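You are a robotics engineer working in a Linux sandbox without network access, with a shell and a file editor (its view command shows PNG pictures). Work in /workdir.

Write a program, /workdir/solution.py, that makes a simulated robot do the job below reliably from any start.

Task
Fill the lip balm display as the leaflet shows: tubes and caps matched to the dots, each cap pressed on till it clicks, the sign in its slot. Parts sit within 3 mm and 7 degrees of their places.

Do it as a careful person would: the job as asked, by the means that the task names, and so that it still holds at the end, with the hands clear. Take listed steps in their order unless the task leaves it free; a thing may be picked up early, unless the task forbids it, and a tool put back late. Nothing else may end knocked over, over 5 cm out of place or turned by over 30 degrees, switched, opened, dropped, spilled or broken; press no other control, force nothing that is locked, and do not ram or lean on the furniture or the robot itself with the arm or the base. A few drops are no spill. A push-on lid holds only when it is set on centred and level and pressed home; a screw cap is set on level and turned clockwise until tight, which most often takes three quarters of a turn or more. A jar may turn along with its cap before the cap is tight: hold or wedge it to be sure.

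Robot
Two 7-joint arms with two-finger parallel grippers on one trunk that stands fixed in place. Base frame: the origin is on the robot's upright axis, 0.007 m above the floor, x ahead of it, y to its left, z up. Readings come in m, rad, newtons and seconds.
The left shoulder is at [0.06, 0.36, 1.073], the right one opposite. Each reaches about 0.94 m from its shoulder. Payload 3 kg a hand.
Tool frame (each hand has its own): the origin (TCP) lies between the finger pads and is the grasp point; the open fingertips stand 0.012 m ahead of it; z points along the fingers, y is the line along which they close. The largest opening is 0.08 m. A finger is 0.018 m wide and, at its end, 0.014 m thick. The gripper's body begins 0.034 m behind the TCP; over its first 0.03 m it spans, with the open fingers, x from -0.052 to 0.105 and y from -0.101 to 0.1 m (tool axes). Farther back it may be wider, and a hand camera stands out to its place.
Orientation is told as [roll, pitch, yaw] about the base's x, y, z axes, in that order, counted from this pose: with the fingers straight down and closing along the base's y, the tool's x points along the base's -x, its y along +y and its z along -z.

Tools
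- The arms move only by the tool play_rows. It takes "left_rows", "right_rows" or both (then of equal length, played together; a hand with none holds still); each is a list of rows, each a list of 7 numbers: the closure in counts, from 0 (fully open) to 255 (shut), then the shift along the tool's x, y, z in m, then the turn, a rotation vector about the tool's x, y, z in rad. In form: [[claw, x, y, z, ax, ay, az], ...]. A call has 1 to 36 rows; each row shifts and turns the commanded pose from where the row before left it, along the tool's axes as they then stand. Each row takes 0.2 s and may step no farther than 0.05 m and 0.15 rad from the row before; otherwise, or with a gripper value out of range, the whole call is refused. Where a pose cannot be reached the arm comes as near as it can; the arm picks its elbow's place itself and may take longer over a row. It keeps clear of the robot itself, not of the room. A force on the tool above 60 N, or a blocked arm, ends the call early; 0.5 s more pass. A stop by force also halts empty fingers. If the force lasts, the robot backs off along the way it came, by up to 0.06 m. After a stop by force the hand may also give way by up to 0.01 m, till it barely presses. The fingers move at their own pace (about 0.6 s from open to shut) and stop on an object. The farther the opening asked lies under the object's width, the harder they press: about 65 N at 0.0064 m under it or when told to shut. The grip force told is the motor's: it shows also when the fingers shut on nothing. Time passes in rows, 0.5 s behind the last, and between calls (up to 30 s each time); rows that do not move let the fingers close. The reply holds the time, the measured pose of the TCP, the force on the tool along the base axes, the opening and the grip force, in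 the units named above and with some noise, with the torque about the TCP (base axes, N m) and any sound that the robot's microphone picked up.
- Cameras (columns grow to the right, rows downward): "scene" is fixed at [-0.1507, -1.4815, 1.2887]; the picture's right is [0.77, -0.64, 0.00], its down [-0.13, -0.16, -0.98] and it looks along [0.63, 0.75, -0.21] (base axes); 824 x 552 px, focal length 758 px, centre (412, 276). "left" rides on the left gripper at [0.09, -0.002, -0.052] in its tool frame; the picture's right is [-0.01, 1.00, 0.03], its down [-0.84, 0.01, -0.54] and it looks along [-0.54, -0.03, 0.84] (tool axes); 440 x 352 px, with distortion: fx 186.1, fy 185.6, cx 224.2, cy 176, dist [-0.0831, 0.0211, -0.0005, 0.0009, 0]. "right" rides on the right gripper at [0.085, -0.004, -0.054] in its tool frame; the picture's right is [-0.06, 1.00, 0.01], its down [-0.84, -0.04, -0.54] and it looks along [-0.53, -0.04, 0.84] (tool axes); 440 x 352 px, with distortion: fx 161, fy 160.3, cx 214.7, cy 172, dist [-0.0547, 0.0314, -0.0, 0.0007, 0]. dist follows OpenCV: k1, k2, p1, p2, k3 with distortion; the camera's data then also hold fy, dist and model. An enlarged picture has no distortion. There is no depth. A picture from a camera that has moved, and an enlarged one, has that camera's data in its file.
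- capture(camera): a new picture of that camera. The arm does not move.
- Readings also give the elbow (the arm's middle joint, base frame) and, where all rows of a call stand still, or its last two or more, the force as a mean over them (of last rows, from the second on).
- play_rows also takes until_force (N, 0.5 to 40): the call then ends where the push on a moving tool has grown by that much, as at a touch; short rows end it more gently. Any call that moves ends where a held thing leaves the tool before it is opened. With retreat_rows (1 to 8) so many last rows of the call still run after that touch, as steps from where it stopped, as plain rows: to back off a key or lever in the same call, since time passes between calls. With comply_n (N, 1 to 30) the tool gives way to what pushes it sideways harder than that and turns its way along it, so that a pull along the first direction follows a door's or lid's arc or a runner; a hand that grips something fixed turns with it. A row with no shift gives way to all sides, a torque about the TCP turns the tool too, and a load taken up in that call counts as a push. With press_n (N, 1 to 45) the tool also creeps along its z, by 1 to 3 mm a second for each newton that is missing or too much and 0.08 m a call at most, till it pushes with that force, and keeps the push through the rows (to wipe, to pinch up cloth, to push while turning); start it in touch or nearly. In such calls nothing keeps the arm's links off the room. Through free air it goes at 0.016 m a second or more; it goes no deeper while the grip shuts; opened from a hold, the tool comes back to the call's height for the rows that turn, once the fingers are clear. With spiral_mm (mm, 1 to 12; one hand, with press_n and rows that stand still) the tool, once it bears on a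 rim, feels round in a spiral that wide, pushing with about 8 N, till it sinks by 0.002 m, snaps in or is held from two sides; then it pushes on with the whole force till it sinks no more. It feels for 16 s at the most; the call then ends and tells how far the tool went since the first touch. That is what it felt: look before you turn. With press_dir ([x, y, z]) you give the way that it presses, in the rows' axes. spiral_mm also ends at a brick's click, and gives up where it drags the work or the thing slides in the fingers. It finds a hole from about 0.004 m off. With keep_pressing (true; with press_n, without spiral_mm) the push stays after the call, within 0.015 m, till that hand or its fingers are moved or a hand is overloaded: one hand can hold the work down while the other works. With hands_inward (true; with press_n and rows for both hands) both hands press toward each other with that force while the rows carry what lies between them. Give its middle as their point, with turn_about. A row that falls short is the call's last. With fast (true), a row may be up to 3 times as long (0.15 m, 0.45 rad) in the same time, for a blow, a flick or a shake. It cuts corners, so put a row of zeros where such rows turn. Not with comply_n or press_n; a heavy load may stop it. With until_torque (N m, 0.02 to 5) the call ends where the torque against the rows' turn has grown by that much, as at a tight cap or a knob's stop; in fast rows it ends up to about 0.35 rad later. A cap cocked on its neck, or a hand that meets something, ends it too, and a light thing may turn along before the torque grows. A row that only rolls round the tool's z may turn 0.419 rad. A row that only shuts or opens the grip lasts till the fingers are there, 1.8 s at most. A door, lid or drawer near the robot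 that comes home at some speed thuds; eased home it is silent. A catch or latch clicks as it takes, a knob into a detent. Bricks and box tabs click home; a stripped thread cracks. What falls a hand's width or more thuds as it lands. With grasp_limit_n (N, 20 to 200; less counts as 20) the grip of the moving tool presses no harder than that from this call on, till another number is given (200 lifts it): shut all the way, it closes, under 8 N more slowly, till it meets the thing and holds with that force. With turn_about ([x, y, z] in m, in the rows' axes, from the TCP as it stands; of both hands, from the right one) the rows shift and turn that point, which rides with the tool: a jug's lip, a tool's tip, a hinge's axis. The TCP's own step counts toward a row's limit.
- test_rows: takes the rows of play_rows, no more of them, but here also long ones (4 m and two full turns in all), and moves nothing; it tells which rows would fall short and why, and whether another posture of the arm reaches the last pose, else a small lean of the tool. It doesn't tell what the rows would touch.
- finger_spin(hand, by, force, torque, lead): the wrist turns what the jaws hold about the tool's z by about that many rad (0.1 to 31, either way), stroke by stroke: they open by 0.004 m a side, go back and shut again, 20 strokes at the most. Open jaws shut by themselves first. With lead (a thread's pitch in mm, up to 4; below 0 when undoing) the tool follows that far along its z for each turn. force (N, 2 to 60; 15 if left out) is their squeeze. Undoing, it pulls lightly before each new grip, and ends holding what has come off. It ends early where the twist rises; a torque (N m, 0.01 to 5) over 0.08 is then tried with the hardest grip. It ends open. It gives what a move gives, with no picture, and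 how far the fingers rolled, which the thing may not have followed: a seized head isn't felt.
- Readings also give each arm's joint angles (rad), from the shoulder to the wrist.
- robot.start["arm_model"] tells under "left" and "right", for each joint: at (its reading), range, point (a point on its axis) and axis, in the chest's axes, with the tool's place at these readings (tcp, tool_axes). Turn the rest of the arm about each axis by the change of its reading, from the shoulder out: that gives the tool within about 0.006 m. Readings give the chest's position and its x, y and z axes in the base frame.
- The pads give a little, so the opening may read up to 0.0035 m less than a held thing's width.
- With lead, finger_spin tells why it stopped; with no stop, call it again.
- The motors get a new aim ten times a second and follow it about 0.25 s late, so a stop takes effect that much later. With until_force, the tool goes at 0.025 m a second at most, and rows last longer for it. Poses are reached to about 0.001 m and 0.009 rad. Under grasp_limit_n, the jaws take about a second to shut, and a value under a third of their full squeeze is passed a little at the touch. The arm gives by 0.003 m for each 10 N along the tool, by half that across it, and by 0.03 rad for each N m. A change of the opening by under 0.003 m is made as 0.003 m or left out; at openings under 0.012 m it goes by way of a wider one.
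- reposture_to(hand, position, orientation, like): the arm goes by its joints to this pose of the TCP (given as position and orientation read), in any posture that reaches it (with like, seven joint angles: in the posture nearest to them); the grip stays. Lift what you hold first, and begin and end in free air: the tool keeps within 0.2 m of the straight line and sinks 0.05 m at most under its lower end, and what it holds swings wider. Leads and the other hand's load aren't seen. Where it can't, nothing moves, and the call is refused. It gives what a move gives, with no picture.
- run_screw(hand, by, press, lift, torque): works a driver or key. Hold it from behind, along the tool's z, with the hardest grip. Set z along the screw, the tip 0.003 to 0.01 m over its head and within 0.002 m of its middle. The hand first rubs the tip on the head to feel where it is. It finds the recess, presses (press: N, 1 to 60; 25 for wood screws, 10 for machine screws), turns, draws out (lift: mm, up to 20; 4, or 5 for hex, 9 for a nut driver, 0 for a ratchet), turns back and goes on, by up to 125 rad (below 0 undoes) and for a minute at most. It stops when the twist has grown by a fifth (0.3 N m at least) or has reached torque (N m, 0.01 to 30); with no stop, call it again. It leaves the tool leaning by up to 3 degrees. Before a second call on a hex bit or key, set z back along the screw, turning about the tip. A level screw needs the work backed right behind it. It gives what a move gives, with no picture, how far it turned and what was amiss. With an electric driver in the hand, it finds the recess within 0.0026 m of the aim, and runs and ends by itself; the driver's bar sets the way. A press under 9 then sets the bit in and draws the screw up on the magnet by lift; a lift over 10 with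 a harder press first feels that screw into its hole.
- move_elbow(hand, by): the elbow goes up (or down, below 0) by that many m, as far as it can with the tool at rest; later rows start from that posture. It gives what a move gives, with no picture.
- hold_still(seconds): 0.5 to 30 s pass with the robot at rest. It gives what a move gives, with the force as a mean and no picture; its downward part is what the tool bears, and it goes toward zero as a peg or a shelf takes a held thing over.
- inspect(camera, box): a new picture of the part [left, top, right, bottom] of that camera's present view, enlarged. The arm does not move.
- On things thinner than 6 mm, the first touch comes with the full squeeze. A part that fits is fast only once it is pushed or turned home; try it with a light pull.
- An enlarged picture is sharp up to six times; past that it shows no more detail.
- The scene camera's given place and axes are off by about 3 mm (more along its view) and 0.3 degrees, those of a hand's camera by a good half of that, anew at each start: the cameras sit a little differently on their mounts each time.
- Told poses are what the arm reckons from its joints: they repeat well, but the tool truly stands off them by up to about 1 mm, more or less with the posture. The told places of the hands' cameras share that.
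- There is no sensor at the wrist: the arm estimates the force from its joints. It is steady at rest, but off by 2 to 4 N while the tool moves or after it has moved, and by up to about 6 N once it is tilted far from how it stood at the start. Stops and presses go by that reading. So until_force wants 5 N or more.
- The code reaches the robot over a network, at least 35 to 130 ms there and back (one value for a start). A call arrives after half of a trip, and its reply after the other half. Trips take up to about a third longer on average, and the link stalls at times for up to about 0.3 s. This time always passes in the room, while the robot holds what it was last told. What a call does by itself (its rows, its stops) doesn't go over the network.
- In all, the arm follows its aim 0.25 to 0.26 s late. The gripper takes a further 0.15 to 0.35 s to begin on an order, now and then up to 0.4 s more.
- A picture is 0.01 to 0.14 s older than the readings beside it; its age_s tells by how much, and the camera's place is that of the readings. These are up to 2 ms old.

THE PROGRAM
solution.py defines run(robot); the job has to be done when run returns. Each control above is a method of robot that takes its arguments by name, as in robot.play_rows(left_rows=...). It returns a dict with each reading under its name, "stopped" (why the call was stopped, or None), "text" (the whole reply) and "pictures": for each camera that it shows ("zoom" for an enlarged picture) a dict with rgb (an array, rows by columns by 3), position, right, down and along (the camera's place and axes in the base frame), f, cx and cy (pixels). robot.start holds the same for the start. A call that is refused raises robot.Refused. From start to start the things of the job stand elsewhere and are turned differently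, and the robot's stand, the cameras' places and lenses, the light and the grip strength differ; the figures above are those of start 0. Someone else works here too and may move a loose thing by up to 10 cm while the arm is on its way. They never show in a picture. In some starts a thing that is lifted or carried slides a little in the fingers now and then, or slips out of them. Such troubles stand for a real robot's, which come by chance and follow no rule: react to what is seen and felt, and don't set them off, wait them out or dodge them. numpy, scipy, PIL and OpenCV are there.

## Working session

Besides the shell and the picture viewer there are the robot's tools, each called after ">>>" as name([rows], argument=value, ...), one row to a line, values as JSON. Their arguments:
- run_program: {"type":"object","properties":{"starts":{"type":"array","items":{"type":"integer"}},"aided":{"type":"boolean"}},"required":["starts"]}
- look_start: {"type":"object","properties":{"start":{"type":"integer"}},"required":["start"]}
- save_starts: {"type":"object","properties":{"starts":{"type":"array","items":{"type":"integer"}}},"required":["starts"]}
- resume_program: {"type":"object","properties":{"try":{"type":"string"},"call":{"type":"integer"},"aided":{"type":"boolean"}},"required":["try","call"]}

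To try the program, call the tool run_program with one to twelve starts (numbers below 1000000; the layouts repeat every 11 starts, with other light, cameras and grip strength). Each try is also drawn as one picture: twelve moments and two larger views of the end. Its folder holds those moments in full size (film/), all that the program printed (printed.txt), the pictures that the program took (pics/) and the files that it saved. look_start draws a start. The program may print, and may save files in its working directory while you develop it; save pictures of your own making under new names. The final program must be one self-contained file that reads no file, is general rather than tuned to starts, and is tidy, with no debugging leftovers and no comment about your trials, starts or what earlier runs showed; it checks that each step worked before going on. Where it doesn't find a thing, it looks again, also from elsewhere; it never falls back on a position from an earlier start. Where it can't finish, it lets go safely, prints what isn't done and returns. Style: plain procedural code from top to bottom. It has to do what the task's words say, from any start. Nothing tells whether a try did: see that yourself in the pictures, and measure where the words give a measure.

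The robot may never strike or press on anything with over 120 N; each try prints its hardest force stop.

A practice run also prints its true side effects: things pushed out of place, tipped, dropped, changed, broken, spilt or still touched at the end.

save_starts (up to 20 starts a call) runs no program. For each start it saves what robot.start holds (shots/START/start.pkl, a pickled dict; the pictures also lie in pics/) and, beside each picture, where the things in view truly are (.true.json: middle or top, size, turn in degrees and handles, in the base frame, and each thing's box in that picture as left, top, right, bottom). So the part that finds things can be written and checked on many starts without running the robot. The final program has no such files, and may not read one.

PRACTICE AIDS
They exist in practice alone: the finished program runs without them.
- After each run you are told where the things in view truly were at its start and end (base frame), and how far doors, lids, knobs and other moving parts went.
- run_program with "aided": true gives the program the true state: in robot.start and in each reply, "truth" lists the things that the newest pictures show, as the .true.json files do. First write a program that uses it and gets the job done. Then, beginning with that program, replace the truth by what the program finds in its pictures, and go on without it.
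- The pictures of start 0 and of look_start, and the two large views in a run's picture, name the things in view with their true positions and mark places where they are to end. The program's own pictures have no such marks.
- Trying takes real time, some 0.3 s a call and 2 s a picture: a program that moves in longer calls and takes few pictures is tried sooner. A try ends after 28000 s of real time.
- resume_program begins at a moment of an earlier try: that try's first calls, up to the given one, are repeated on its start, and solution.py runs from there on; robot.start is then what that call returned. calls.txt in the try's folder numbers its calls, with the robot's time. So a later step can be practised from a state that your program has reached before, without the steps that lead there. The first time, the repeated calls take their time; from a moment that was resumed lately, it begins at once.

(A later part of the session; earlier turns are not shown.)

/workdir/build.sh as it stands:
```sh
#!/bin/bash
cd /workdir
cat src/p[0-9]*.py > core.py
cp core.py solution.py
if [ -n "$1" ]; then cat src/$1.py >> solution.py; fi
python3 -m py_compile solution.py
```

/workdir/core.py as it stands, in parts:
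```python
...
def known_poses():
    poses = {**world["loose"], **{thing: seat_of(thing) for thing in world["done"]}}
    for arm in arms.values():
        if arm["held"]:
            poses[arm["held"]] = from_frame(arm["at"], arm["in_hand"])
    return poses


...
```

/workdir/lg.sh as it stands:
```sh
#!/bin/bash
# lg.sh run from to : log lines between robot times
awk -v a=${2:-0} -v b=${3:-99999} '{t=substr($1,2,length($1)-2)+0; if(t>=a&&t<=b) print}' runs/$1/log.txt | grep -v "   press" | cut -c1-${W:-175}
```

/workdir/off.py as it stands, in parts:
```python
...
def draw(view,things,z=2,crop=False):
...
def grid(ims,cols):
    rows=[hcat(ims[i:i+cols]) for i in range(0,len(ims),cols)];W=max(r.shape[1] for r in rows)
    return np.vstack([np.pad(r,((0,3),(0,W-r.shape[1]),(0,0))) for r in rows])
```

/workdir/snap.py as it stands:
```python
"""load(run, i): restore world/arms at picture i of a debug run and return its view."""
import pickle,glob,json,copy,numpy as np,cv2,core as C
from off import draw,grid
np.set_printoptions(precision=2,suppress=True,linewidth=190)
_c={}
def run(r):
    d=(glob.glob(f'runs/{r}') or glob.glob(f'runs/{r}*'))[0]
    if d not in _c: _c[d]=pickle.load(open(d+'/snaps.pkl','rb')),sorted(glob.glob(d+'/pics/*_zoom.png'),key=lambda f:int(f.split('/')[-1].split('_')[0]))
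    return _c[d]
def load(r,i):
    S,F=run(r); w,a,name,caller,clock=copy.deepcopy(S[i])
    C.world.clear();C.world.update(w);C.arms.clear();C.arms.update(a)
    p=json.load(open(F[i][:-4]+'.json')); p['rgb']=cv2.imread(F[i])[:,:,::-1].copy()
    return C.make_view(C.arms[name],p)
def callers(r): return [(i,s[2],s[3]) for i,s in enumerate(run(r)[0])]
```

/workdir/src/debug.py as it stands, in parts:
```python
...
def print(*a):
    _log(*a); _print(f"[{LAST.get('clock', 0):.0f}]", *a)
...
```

```bash
cd /workdir && ./build.sh debug && echo "LEAFLET_STEPS[:] = [[SIGN]]" >> solution.py
```

```text
(no output)
```

>>> run_program(starts=[1,6], aided=true)

```text
start 1: the program ran to its end; ended at 143 s after 115 calls; force stops 0; side effects: none; picture: runs/011_start1/film.png
truly, at the start (base frame, m): lip balm display stand middle [0.787, -0.039, 0.786], turned -98.0 degrees; open lip balm tube middle [0.794, 0.172, 0.789], turned 98.0 degrees; open lip balm tube middle [0.839, 0.158, 0.789], turned -33.0 degrees; open lip balm tube middle [0.757, 0.129, 0.789], turned 79.0 degrees; open lip balm tube middle [0.818, 0.133, 0.789], turned 124.0 degrees; open lip balm tube middle [0.829, 0.277, 0.789], turned -45.0 degrees; open lip balm tube middle [0.846, 0.187, 0.789], turned 54.0 degrees; open lip balm tube middle [0.782, 0.236, 0.789], turned -155.0 degrees; header sign middle [0.872, -0.28, 0.8], turned 86.0 degrees; lip balm cap middle [0.733, -0.292, 0.768], turned -12.0 degrees; lip balm cap middle [0.793, -0.263, 0.768], turned 147.0 degrees; lip balm cap middle [0.815, -0.284, 0.768], turned -39.0 degrees; lip balm cap middle [0.801, -0.331, 0.768], turned -44.0 degrees; lip balm cap middle [0.812, -0.215, 0.768], turned 47.0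 degrees; lip balm cap middle [0.741, -0.205, 0.768], turned -52.0 degrees; lip balm cap middle [0.751, -0.338, 0.768], turned 105.0 degrees
truly, at the end (base frame, m): lip balm display stand middle [0.787, -0.039, 0.786], turned -98.0 degrees; open lip balm tube middle [0.794, 0.172, 0.789], turned 98.0 degrees; open lip balm tube middle [0.839, 0.158, 0.789], turned -33.0 degrees; open lip balm tube middle [0.757, 0.129, 0.789], turned 79.0 degrees; open lip balm tube middle [0.818, 0.133, 0.789], turned 124.0 degrees; open lip balm tube middle [0.829, 0.277, 0.789], turned -45.0 degrees; open lip balm tube middle [0.846, 0.187, 0.789], turned 54.0 degrees; open lip balm tube middle [0.782, 0.236, 0.789], turned -155.0 degrees; header sign middle [0.832, -0.045, 0.839], turned 82.0 degrees; lip balm cap middle [0.733, -0.292, 0.768], turned -12.0 degrees; lip balm cap middle [0.793, -0.263, 0.768], turned 147.0 degrees; lip balm cap middle [0.816, -0.284, 0.768], turned -39.0 degrees; lip balm cap middle [0.801, -0.331, 0.768], turned -44.0 degrees; lip balm cap middle [0.812, -0.215, 0.768], turned 47.0 degrees; lip balm cap middle [0.742, -0.205, 0.768], turned -52.0 degrees; lip balm cap middle [0.751, -0.338, 0.768], turned 105.0 degrees
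[90] Trouble: the sign would not go into its slot
[143] The display is filled.

start 6: the program ran to its end; ended at 66 s after 47 calls; force stops 0; side effects: none; picture: runs/011_start6/film.png
truly, at the start (base frame, m): lip balm display stand middle [0.785, 0.104, 0.767], turned -103.0 degrees; open lip balm tube middle [0.808, 0.308, 0.77], turned -42.0 degrees; open lip balm tube middle [0.805, 0.412, 0.77], turned 148.0 degrees; open lip balm tube middle [0.729, 0.369, 0.77], turned 146.0 degrees; open lip balm tube middle [0.801, 0.278, 0.77], turned -171.0 degrees; open lip balm tube middle [0.73, 0.318, 0.77], turned -125.0 degrees; open lip balm tube middle [0.734, 0.42, 0.77], turned -43.0 degrees; open lip balm tube middle [0.775, 0.385, 0.77], turned 174.0 degrees; header sign middle [0.887, -0.112, 0.781], turned 93.0 degrees; lip balm cap middle [0.825, -0.069, 0.748], turned -64.0 degrees; lip balm cap middle [0.753, -0.18, 0.748], turned -54.0 degrees; lip balm cap middle [0.779, -0.103, 0.748], turned 154.0 degrees; lip balm cap middle [0.803, -0.04, 0.748], turned 104.0 degrees; lip balm cap middle [0.751, -0.061, 0.748], turned 144.0 degrees; lip balm cap middle [0.812, -0.178, 0.748], turned -101.0 degrees; lip balm cap middle [0.806, -0.125, 0.748], turned -167.0 degrees
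truly, at the end (base frame, m): lip balm display stand middle [0.786, 0.105, 0.767], turned -103.0 degrees; open lip balm tube middle [0.809, 0.308, 0.77], turned -42.0 degrees; open lip balm tube middle [0.805, 0.412, 0.77], turned 149.0 degrees; open lip balm tube middle [0.729, 0.369, 0.77], turned 146.0 degrees; open lip balm tube middle [0.802, 0.279, 0.77], turned -171.0 degrees; open lip balm tube middle [0.731, 0.318, 0.77], turned -125.0 degrees; open lip balm tube middle [0.735, 0.42, 0.77], turned -43.0 degrees; open lip balm tube middle [0.776, 0.385, 0.77], turned 175.0 degrees; header sign middle [0.829, 0.095, 0.821], turned 77.0 degrees; lip balm cap middle [0.827, -0.069, 0.748], turned -63.0 degrees; lip balm cap middle [0.755, -0.18, 0.748], turned -54.0 degrees; lip balm cap middle [0.781, -0.103, 0.748], turned 154.0 degrees; lip balm cap middle [0.805, -0.04, 0.748], turned 104.0 degrees; lip balm cap middle [0.753, -0.061, 0.748], turned 145.0 degrees; lip balm cap middle [0.814, -0.178, 0.748], turned -101.0 degrees; lip balm cap middle [0.809, -0.124, 0.748], turned -167.0 degrees
[66] The display is filled.
```

```bash
cd /workdir && ./lg.sh 011_start1; ./lg.sh 011_start6; ./build.sh; python3 - <<'EOF'
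from snap import *
print(callers('011_start1')[14:24], callers('011_start6')[13:])
ims=[]
for r,idx in (('011_start1',(16,18,19,20,22)),('011_start6',(15,17,19,20))):
  for i in idx:
    v=load(r,i); ims.append(draw(v,{C.SIGN:C.known_poses()[C.SIGN]},z=1.3))
cv2.imwrite('v/a.png',grid(ims,3))
EOF
```

```text
[4] calibrate_camera #1 left [ 0.09  0.92 -3.17]
[6] calibrate_camera #2 right [-1.48  0.85 -0.54]
[16] find_things #14 0.72 views=12
[16] survey #14 mat=0.7595 k=0.9423 stand=[785.88 -40.53 758.37] -8.0 loose=15 lying=[] errors=[(('sign', 'stripe'), 3.8)]
[16] plan_sign #14 cost=5.4 right p=[ 866.61 -329.89  835.62] spin=89 tilt=26 stretch=0.667 [-18.97   0.    89.02] lean=0
[45] take #16 ('sign', 'stripe') w=2.2 in_hand=[-18.97   0.    89.02] ang=-20.0
[51] measure_sign_in_hand #18 True in_hand=[-20.36  -0.    89.72] ang=-19.8 err=[0.08 0.34 0.61] true tilt=1 mine=0.4
[53] measure_sign_in_hand #20 True in_hand=[-19.15  -0.    89.45] ang=-19.7 err=[ 0.1  -0.55  0.05] true tilt=1 mine=0.5
[60] measure_sign_in_hand #22 True in_hand=[-18.61  -0.    88.92] ang=-19.9 err=[-0.27 -1.28 -0.27] true tilt=0 mine=0.3
[66] measure_sign_in_hand #24 True in_hand=[-17.7   0.   88.5] ang=-20.1 err=[-0.14 -0.88 -0.96] true tilt=0 mine=0.1
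[72] measure_sign_in_hand #26 True in_hand=[-17.15   0.    88.16] ang=-20.3 err=[ 0.2  -1.46 -0.52] true tilt=0 mine=0.2
[79] measure_sign_in_hand #28 True in_hand=[-16.89   0.    87.98] ang=-20.4 err=[-0.23 -1.49 -0.25] true tilt=0 mine=0.3
[85] measure_sign_in_hand #30 True in_hand=[-17.01  -0.    87.86] ang=-20.3 err=[ 0.6  -1.06 -0.73] true tilt=1 mine=0.4
[90] Trouble: the sign would not go into its slot
[109] find_things #42 0.70 views=12
[109] survey #42 mat=0.7595 k=0.9423 stand=[786.37 -40.65 758.46] -7.9 loose=14 lying=[] errors=[]
[124] measure_sign_in_hand #44 True in_hand=[-17.78  -0.    87.36] ang=-20.7 err=[ 0.64 -0.04  0.18] true tilt=0 mine=0.4
[127] measure_sign_in_hand #46 True in_hand=[-16.81  -0.    87.54] ang=-20.5 err=[ 0.49 -1.25 -0.5 ] true tilt=0 mine=0.3
[135] insert_sign #46 [-0.24  0.01  2.15] F=[-0.7  1.8  0.3]
[135] confirm_sign #48 done
[143] The display is filled.
[143] real 176 cpu 15 pictures 49
[2] calibrate_camera #0 left [-0.65 -0.92  0.86]
[5] calibrate_camera #1 right [-2.45 -0.31  2.69]
[14] find_things #13 0.68 views=12
[14] survey #13 mat=0.7387 k=0.9656 stand=[783.89 104.27 739.07] -13.1 loose=15 lying=[] errors=[]
[14] plan_sign #13 cost=15.1 right p=[ 889.23 -162.66  816.21] spin=99 tilt=36 stretch=0.704 [-3.91  0.   93.19] lean=3
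[43] take #15 ('sign', 'stripe') w=2.4 in_hand=[-3.91  0.   93.19] ang=-30.0
[49] measure_sign_in_hand #17 True in_hand=[-2.34 -0.   93.88] ang=-32.2 err=[ 0.14  0.03 -3.06] true tilt=3 mine=3.9
[51] measure_sign_in_hand #19 True in_hand=[-4.65 -0.   91.27] ang=-28.7 err=[ 0.25 -0.91  0.19] true tilt=5 mine=4.7
[59] insert_sign #19 [0.74 0.6  2.21] F=[ 0.9  1.7 -1.8]
[59] confirm_sign #21 done
[66] The display is filled.
[66] real 65 cpu 11 pictures 22
[(14, 'right', 'survey>overview'), (15, 'right', 'pick_sign>approach'), (16, 'right', 'approach>look_at'), (17, 'right', 'measure_sign_in_hand>look_at'), (18, 'left', 'view_of_sign>look_at'), (19, 'right', 'measure_sign_in_hand>look_at'), (20, 'left', 'view_of_sign>look_at'), (21, 'right', 'measure_sign_in_hand>look_at'), (22, 'left', 'view_of_sign>look_at'), (23, 'right', 'measure_sign_in_hand>look_at')] [(13, 'right', 'survey>overview'), (14, 'right', 'pick_sign>approach'), (15, 'right', 'approach>look_at'), (16, 'right', 'measure_sign_in_hand>look_at'), (17, 'left', 'view_of_sign>look_at'), (18, 'right', 'measure_sign_in_hand>look_at'), (19, 'left', 'view_of_sign>look_at'), (20, 'left', 'view_of_sign>look_at'), (21, 'right', 'view_of_sign>look_at')]
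```

View /workdir/v/a.png

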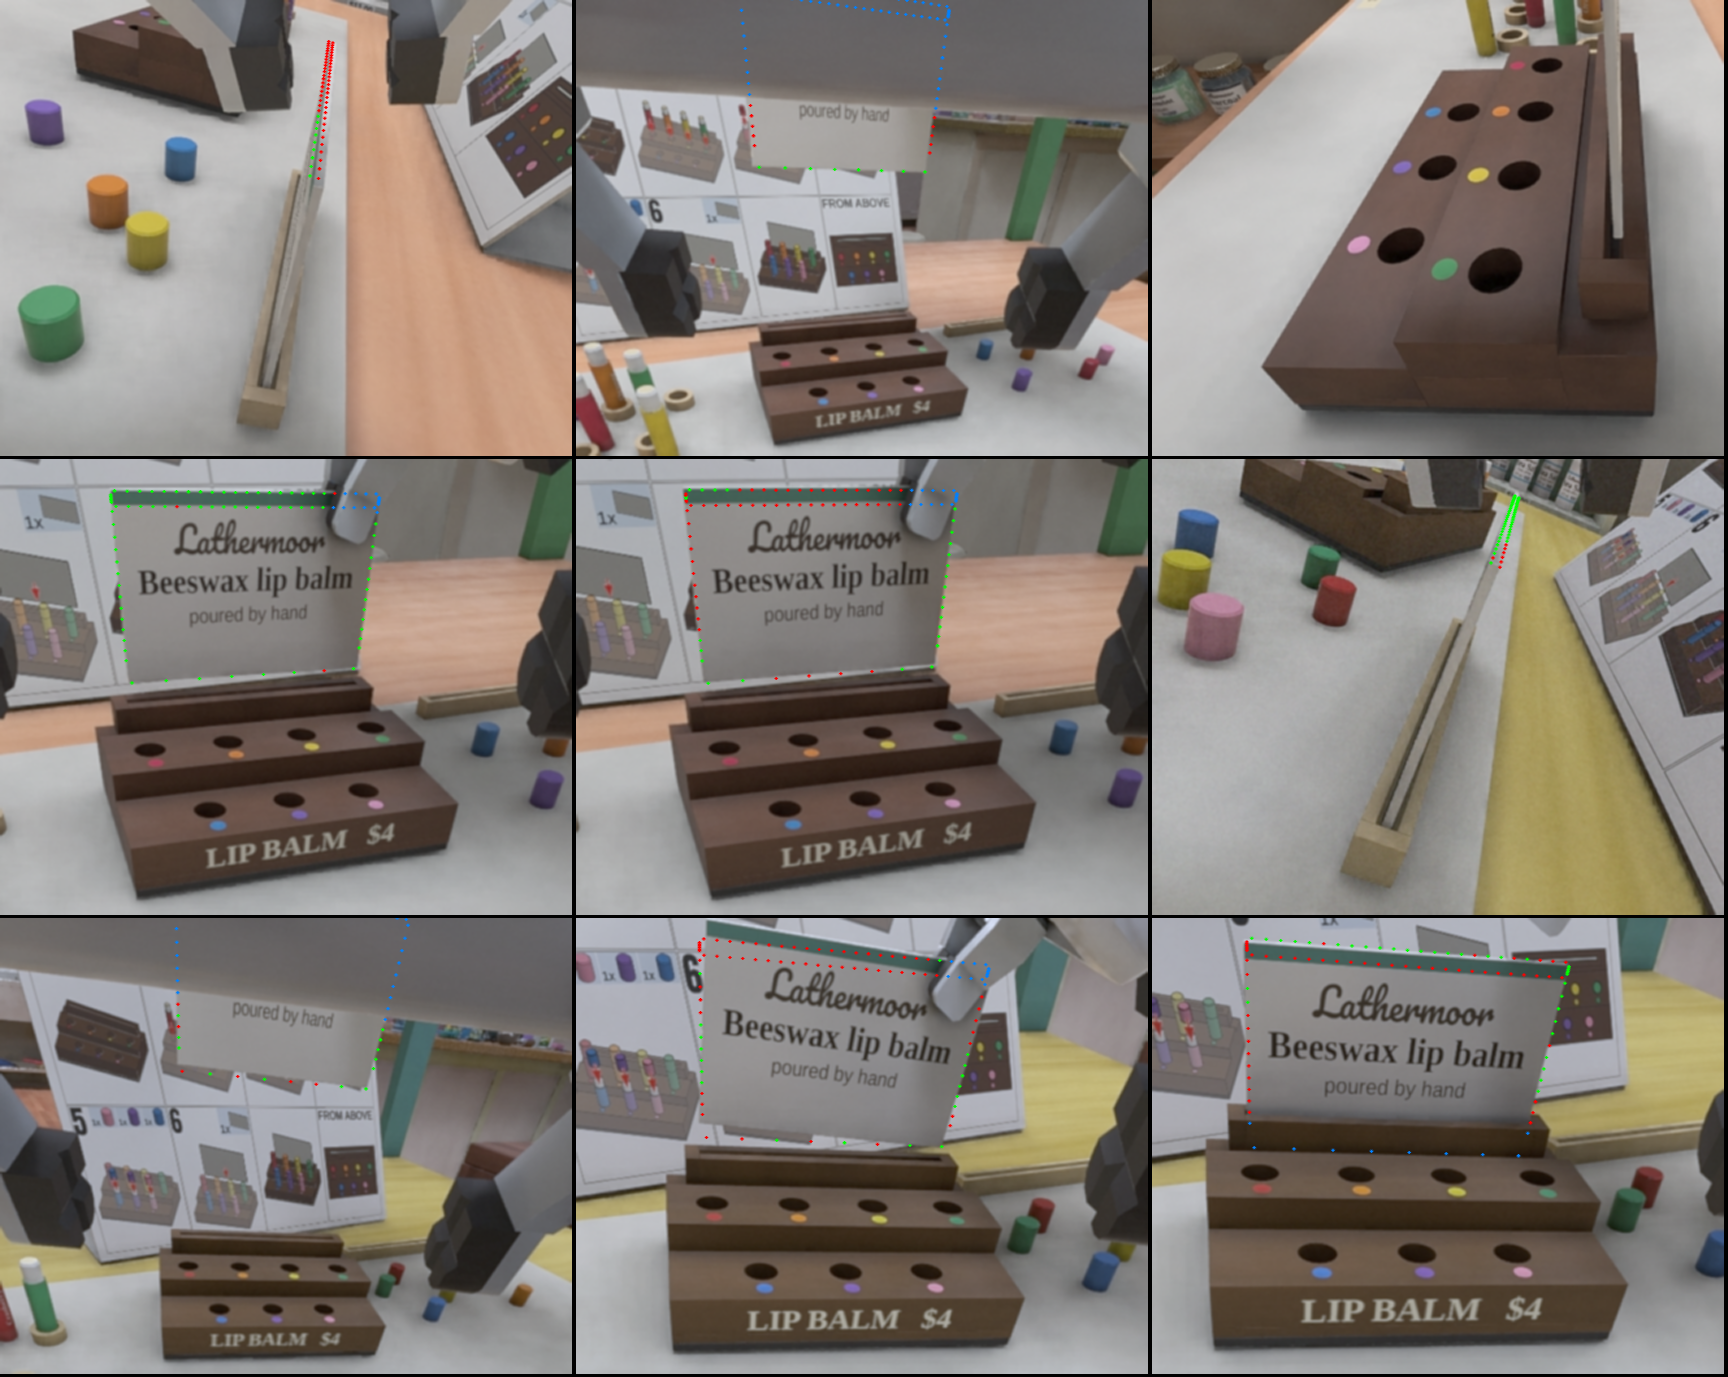

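```bash
cd /workdir && wc -l src/*.py && cat src/p1_head.py src/p2_motion.py
```

```text
  102 src/debug.py
  140 src/p1_head.py
  137 src/p2_motion.py
  336 src/p3_vision.py
  362 src/p4_scene.py
  176 src/p5_plan.py
  460 src/p6_steps.py
 1713 total
"""Fill the lip balm display: back row tubes, their caps, front row tubes, their caps, then the sign.

Everything is found with the two hand cameras.  Known shapes are fitted to the edges in enlarged
pictures, grasps are chosen for reach and clearance, and each step is looked at or felt afterwards.
A step that goes wrong raises RuntimeError; the robot then lets go safely, looks again and repeats it.

A pose is a pair (position, axes).  A thing is named by a pair (kind, colour).
"""
from itertools import combinations, product

import cv2
import numpy as np
from scipy.spatial.transform import Rotation

MM = 0.001
DEG = np.pi / 180
UP = np.array([0.0, 0.0, 1.0])
FINGERS_DOWN = np.diag([-1.0, 1.0, -1.0])

# Colours as (hue in degrees, half width of the hue band, saturation from, saturation to).
COLOURS = {
    "red": (354, 17, 0.48, 1.1), "orange": (28, 12, 0.56, 1.1), "yellow": (53, 12, 0.52, 1.1),
    "green": (142, 32, 0.27, 1.1), "blue": (213, 17, 0.36, 1.1), "purple": (260, 22, 0.27, 1.1),
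    "pink": (326, 24, 0.20, 0.48), "stripe": (160, 32, 0.17, 1.1),
}
BACK_ROW = ("red", "orange", "yellow", "green")
FRONT_ROW = ("blue", "purple", "pink")
SIGN, STAND = ("sign", "stripe"), ("stand", "wooden")
LEAFLET_STEPS = [[(kind, colour) for colour in row] for row in (BACK_ROW, FRONT_ROW) for kind in ("tube", "cap")]
LEAFLET_STEPS.append([SIGN])

# The kit's nominal shapes in mm.  All of them are multiplied by one scale, which is measured.
# Stand frame: x toward its back, y to the left, z up from the mat.
HOLES = {"red": (10, 66, 47), "orange": (10, 22, 47), "yellow": (10, -22, 47), "green": (10, -66, 47),
         "blue": (-34, 44, 32), "purple": (-34, 0, 32), "pink": (-34, -44, 32)}
HOLE_RADIUS, HOLE_DEPTH, DOT_RADIUS, DOT_AHEAD = 8.45, 20.0, 4.0, 16.3
STAND_BLOCKS = (((-60, -90, 0), (60, 90, 32)), ((-14, -90, 0), (32.6, 90, 47)), ((38.2, -79, 0), (57.8, 79, 59)))
SLOT_X, SLOT_TOP, SLOT_DEPTH, SLOT_HALF_WIDTH, SLOT_HALF_LENGTH = 48.0, 59.0, 20.0, 2.8, 71.0
TUBE_RADIUS, TUBE_BODY, TUBE_LENGTH, FOOT_CHAMFER, NECK_RADIUS, NECK_CHAMFER = 8.05, 50.0, 64.0, 1.0, 6.7, 1.4
CAP_RADIUS, CAP_LENGTH, CAP_CHAMFER, CAP_PROUD = 8.25, 19.5, 1.0, 2.0
SIGN_HALF_LENGTH, SIGN_HEIGHT, SIGN_STRIPE, SIGN_THICKNESS = 70.0, 88.0, 6.0, 2.0
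RADIUS = {"tube": TUBE_RADIUS, "cap": CAP_RADIUS, "sign": SIGN_THICKNESS / 2}
LENGTH = {"tube": TUBE_LENGTH, "cap": CAP_LENGTH, "sign": SIGN_HEIGHT}
COLOURED_LENGTH = {"tube": TUBE_BODY, "cap": CAP_LENGTH}

# The hand in the tool frame, in mm.  A finger's y counts from its pad's face.
PAD_HALF_WIDTH, PAD_BACK, PAD_FRONT, PAD_THICKNESS, PAD_MIDDLE = 8.7, -5.27, 10.27, 10.15, 3.4
FINGER_BOXES = (((-9, 0, -6), (9, 14.5, 12.2)), ((-10, 4, -15), (10, 21, -6)), ((-11, 8, -34), (11, 26.5, -15)))
BODY_BOXES = (((-15, -101, -46), (15, 101, -34)), ((-22, -103, -110), (22, 103, -46)),
              ((-50, -90, -230), (50, 90, -110)), ((-52, -16, -80), (-27, 16, -36)), ((20, -6, -88), (72, 6, -58)))

# Grasps: the pads' height on a part (nominal mm), and how much wider than the part the fingers open.
GRASP_HEIGHTS = {"tube": (44, 49), "cap": (14,)}
PICK_SPARE, RELEASE_SPARE, SIGN_OPENING = 8 * MM, 5 * MM, 22 * MM

# Where the hands go (x, |y|, z) to search the work top, with the band of x that they look at from there,
# and the x beyond which nothing is in reach.
LOOKOUTS = (((0.63, 0.16, 1.02), (0.67, 0.92)), ((0.73, 0.28, 1.0), (0.67, 0.92)),
            ((0.56, 0.22, 1.03), (0.52, 0.78)), ((0.76, 0.15, 1.03), (0.70, 0.98)), ((0.64, 0.42, 1.04), (0.55, 0.95)))
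FARTHEST = 0.96

arms = {}
world = {}


# ---------------------------------------------------------------- geometry

def unit(vectors):
    return vectors / np.maximum(np.linalg.norm(vectors, axis=-1, keepdims=True), 1e-12)


def turn(rotation_vector):
    return Rotation.from_rotvec(rotation_vector).as_matrix()


def yawed(angle):
    cos, sin = np.cos(angle), np.sin(angle)
    return np.array([[cos, -sin, 0.0], [sin, cos, 0.0], [0.0, 0.0, 1.0]])


def yaw_of(axes):
    return np.arctan2(axes[1, 0], axes[0, 0])


def wrap(angle):
    return (angle + np.pi) % (2 * np.pi) - np.pi


def angle_between(a, b):
    return np.arctan2(np.linalg.norm(np.cross(a, b)), a @ b)


def rotation_between(a, b):
    """The shortest turn that takes direction a to direction b."""
    return turn(unit(np.cross(a, b)) * angle_between(a, b))


def tool_axes(yaw, tilt=0.0):
    """Fingers down and closing level, then tilted about the closing line; above zero lowers the camera."""
    return yawed(yaw) @ turn([0.0, -tilt, 0.0]) @ FINGERS_DOWN


def size(nominal_mm):
    return np.asarray(nominal_mm, float) * MM * world["scale"]


def placed(pose, nominal_mm):
    """A point of a thing, given in the thing's own nominal millimetres, in the base frame."""
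    return pose[0] + size(nominal_mm) @ pose[1].T


def shifted(pose, by):
    return pose[0] + by, pose[1]


def turned_about(pose, point, rotation_vector):
    change = turn(rotation_vector)
    return point + change @ (pose[0] - point), change @ pose[1]


def in_frame(frame, pose):
    return frame[1].T @ (pose[0] - frame[0]), frame[1].T @ pose[1]


def from_frame(frame, pose):
    return frame[0] + frame[1] @ pose[0], frame[1] @ pose[1]


def tool_holding(pose, in_hand):
    """Where the tool is when the thing that it holds is at this pose."""
    axes = pose[1] @ in_hand[1].T
    return pose[0] - axes @ in_hand[0], axes


def corners(low, high):
    return np.array(list(product(*zip(low, high))), float)


def named(thing):
    return thing[0] if thing in (SIGN, STAND) else f"{thing[1]} {thing[0]}"


# ---------------------------------------------------------------- moving the arms
# An arm's "aim" is its commanded pose, "at" its measured one.  "held" names the thing in its fingers,
# and "in_hand" is that thing's pose in the tool frame.

def note(reply):
    for name, arm in arms.items():
        axes = Rotation.from_euler("xyz", reply[name + "_orientation"]).as_matrix() @ FINGERS_DOWN
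        arm["at"] = np.array(reply[name + "_position"], float), axes
        arm["width"], arm["force"] = reply[name + "_width"], np.array(reply[name + "_ft_force"], float)
    world["clicks"] += "snap" in reply["text"] or "click" in reply["text"]


def start_arms(robot):
    start = robot.start
    for name, side in (("left", 1), ("right", -1)):
        shoulder = np.add(start["chest position"], start["arm_model"][name]["point"][0])
        arms[name] = {"name": name, "side": side, "shoulder": shoulder, "claw": 0, "held": None,
                      "white": np.ones(3), "camera_shift": np.zeros(3)}
    note(start)
    for name, arm in arms.items():
        picture = start["pictures"][name]
        arm["aim"] = arm["at"]
        arm["camera_place"], arm["camera_axes"] = in_frame(arm["at"], camera_pose(picture))
        arm["lens"] = np.array([[picture["f"], 0, picture["cx"]],
                                [0, picture.get("fy", picture["f"]), picture["cy"]], [0, 0, 1]], float)
        arm["distortion"] = np.array(picture.get("dist", [0] * 5), float)
        arm["picture_size"] = np.array(picture["rgb"].shape[1::-1])


def other_arm(arm):
    return arms["left" if arm["name"] == "right" else "right"]


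def play(robot, arm, poses, step=0.046, still=0, **options):
    """Move through the poses in rows no longer than step.  Returns why the arm stopped early, or None."""
    rows, here = [], arm["aim"]
    for pose in poses:
        shift, turning = pose[0] - here[0], Rotation.from_matrix(here[1].T @ pose[1]).as_rotvec()
        count = int(max(np.linalg.norm(shift) / step, np.linalg.norm(turning) / 0.14)) + 1
        for i in range(count):
            axes = here[1] @ turn(turning * i / count)
            rows.append([arm["claw"], *(shift @ axes / count).tolist(), *(turning / count).tolist()])
        here = pose
    rows += [[arm["claw"], 0, 0, 0, 0, 0, 0]] * still
    arm["aim"] = here
    for first in range(0, len(rows), 36):
        reply = robot.play_rows(**{arm["name"] + "_rows": rows[first:first + 36]}, **options)
        note(reply)
        if reply["stopped"]:
            break
    if reply["stopped"] or np.linalg.norm(arm["force"]) < 7:
        if np.linalg.norm(arm["at"][0] - here[0]) > 0.6 * MM:
            arm["aim"] = arm["at"][0], here[1]
        if Rotation.from_matrix(here[1].T @ arm["at"][1]).magnitude() > 0.025:
            arm["aim"] = arm["at"]
    if arm["held"] and arm["width"] < 0.3 * size(RADIUS[arm["held"][0]]):
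        lost, arm["held"] = arm["held"], None
        raise RuntimeError(f"the {named(lost)} is no longer between the fingers")
    return reply["stopped"]


def move(robot, arm, poses, step=0.046):
    """A move through free air, which ends at rest on the last pose."""
    for _ in range(3):
        stopped = play(robot, arm, poses, step, still=2)
        if stopped:
            raise RuntimeError(f"the {arm['name']} arm was stopped: {stopped}")
        miss = np.linalg.norm(arm["at"][0] - poses[-1][0])
        if miss < 1.5 * MM:
            return
        poses = poses[-1:]
    if miss > 5 * MM:
        raise RuntimeError(f"the {arm['name']} arm fell {miss / MM:.0f} mm short")


def lower_till_touch(robot, arm, distance, force):
    """Go straight down by at most this distance.  Returns whether something was touched."""
    return bool(play(robot, arm, [shifted(arm["aim"], -distance * UP)], 0.004, until_force=force))


def rise(robot, arm, distance):
    move(robot, arm, [shifted(arm["aim"], distance * UP)], 0.02)


def wrist_turn(arm, pose):
    """The tool's turn about its own axis as the middle of the wrist's range and the angle from there."""
    outward = pose[0] - arm["shoulder"]
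    middle = np.arctan2(outward[1], outward[0]) - arm["side"] * 45 * DEG
    level = rotation_between(pose[1][:, 2], -UP) @ pose[1] @ FINGERS_DOWN
    return middle, wrap(yaw_of(level) - middle)


def carrying_height(arm):
    """The tool's height at which the hand and its load pass over everything on the mat."""
    hanging = np.linalg.norm(arm["in_hand"][0]) if arm["held"] else 0.0
    tallest = 0.135 if SIGN in world["done"] or arm["held"] == SIGN else 0.105
    return world["mat"] + tallest + 0.015 + max(hanging, 0.045)


def raised_to(pose, height):
    return shifted(pose, max(height - pose[0][2], 0) * UP)


def travel(robot, arm, pose):
    """Go up to the carrying height and across to above the pose, turning the wrist the way that it can."""
    start, end = raised_to(arm["aim"], carrying_height(arm)), raised_to(pose, carrying_height(arm))
    first, last = sum(wrist_turn(arm, start)), sum(wrist_turn(arm, end))
    turning = abs(last - first) + angle_between(start[1][:, 2], end[1][:, 2])
    count = int(max(np.linalg.norm(end[0] - start[0]) / 0.045, turning / 0.135)) + 1
    path = [start, start]
    for share in np.arange(1, count) / count:
        pointing = unit(start[1][:, 2] + share * (end[1][:, 2] - start[1][:, 2]))
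        axes = rotation_between(-UP, pointing) @ tool_axes(first + share * (last - first))
        path.append((start[0] + share * (end[0] - start[0]), axes))
    move(robot, arm, path + [end])


def park(robot, arm):
    place = np.array([0.50, arm["side"] * 0.40, 1.04])
    if np.linalg.norm(arm["at"][0] - place) > 0.01:
        travel(robot, arm, (place, tool_axes(0)))


def claw_for(width):
    return int(np.clip(round(255 * (1 - width / 0.08)), 0, 255))


def set_fingers(robot, arm, width, **options):
    """Open or shut the fingers where the hand stands and wait till they are there."""
    arm["claw"] = claw_for(width)
    for _ in range(4):
        before = arm["width"]
        play(robot, arm, [], still=3, **options)
        if abs(arm["width"] - width) < 1.5 * MM or abs(arm["width"] - before) < 0.3 * MM:
            break
```

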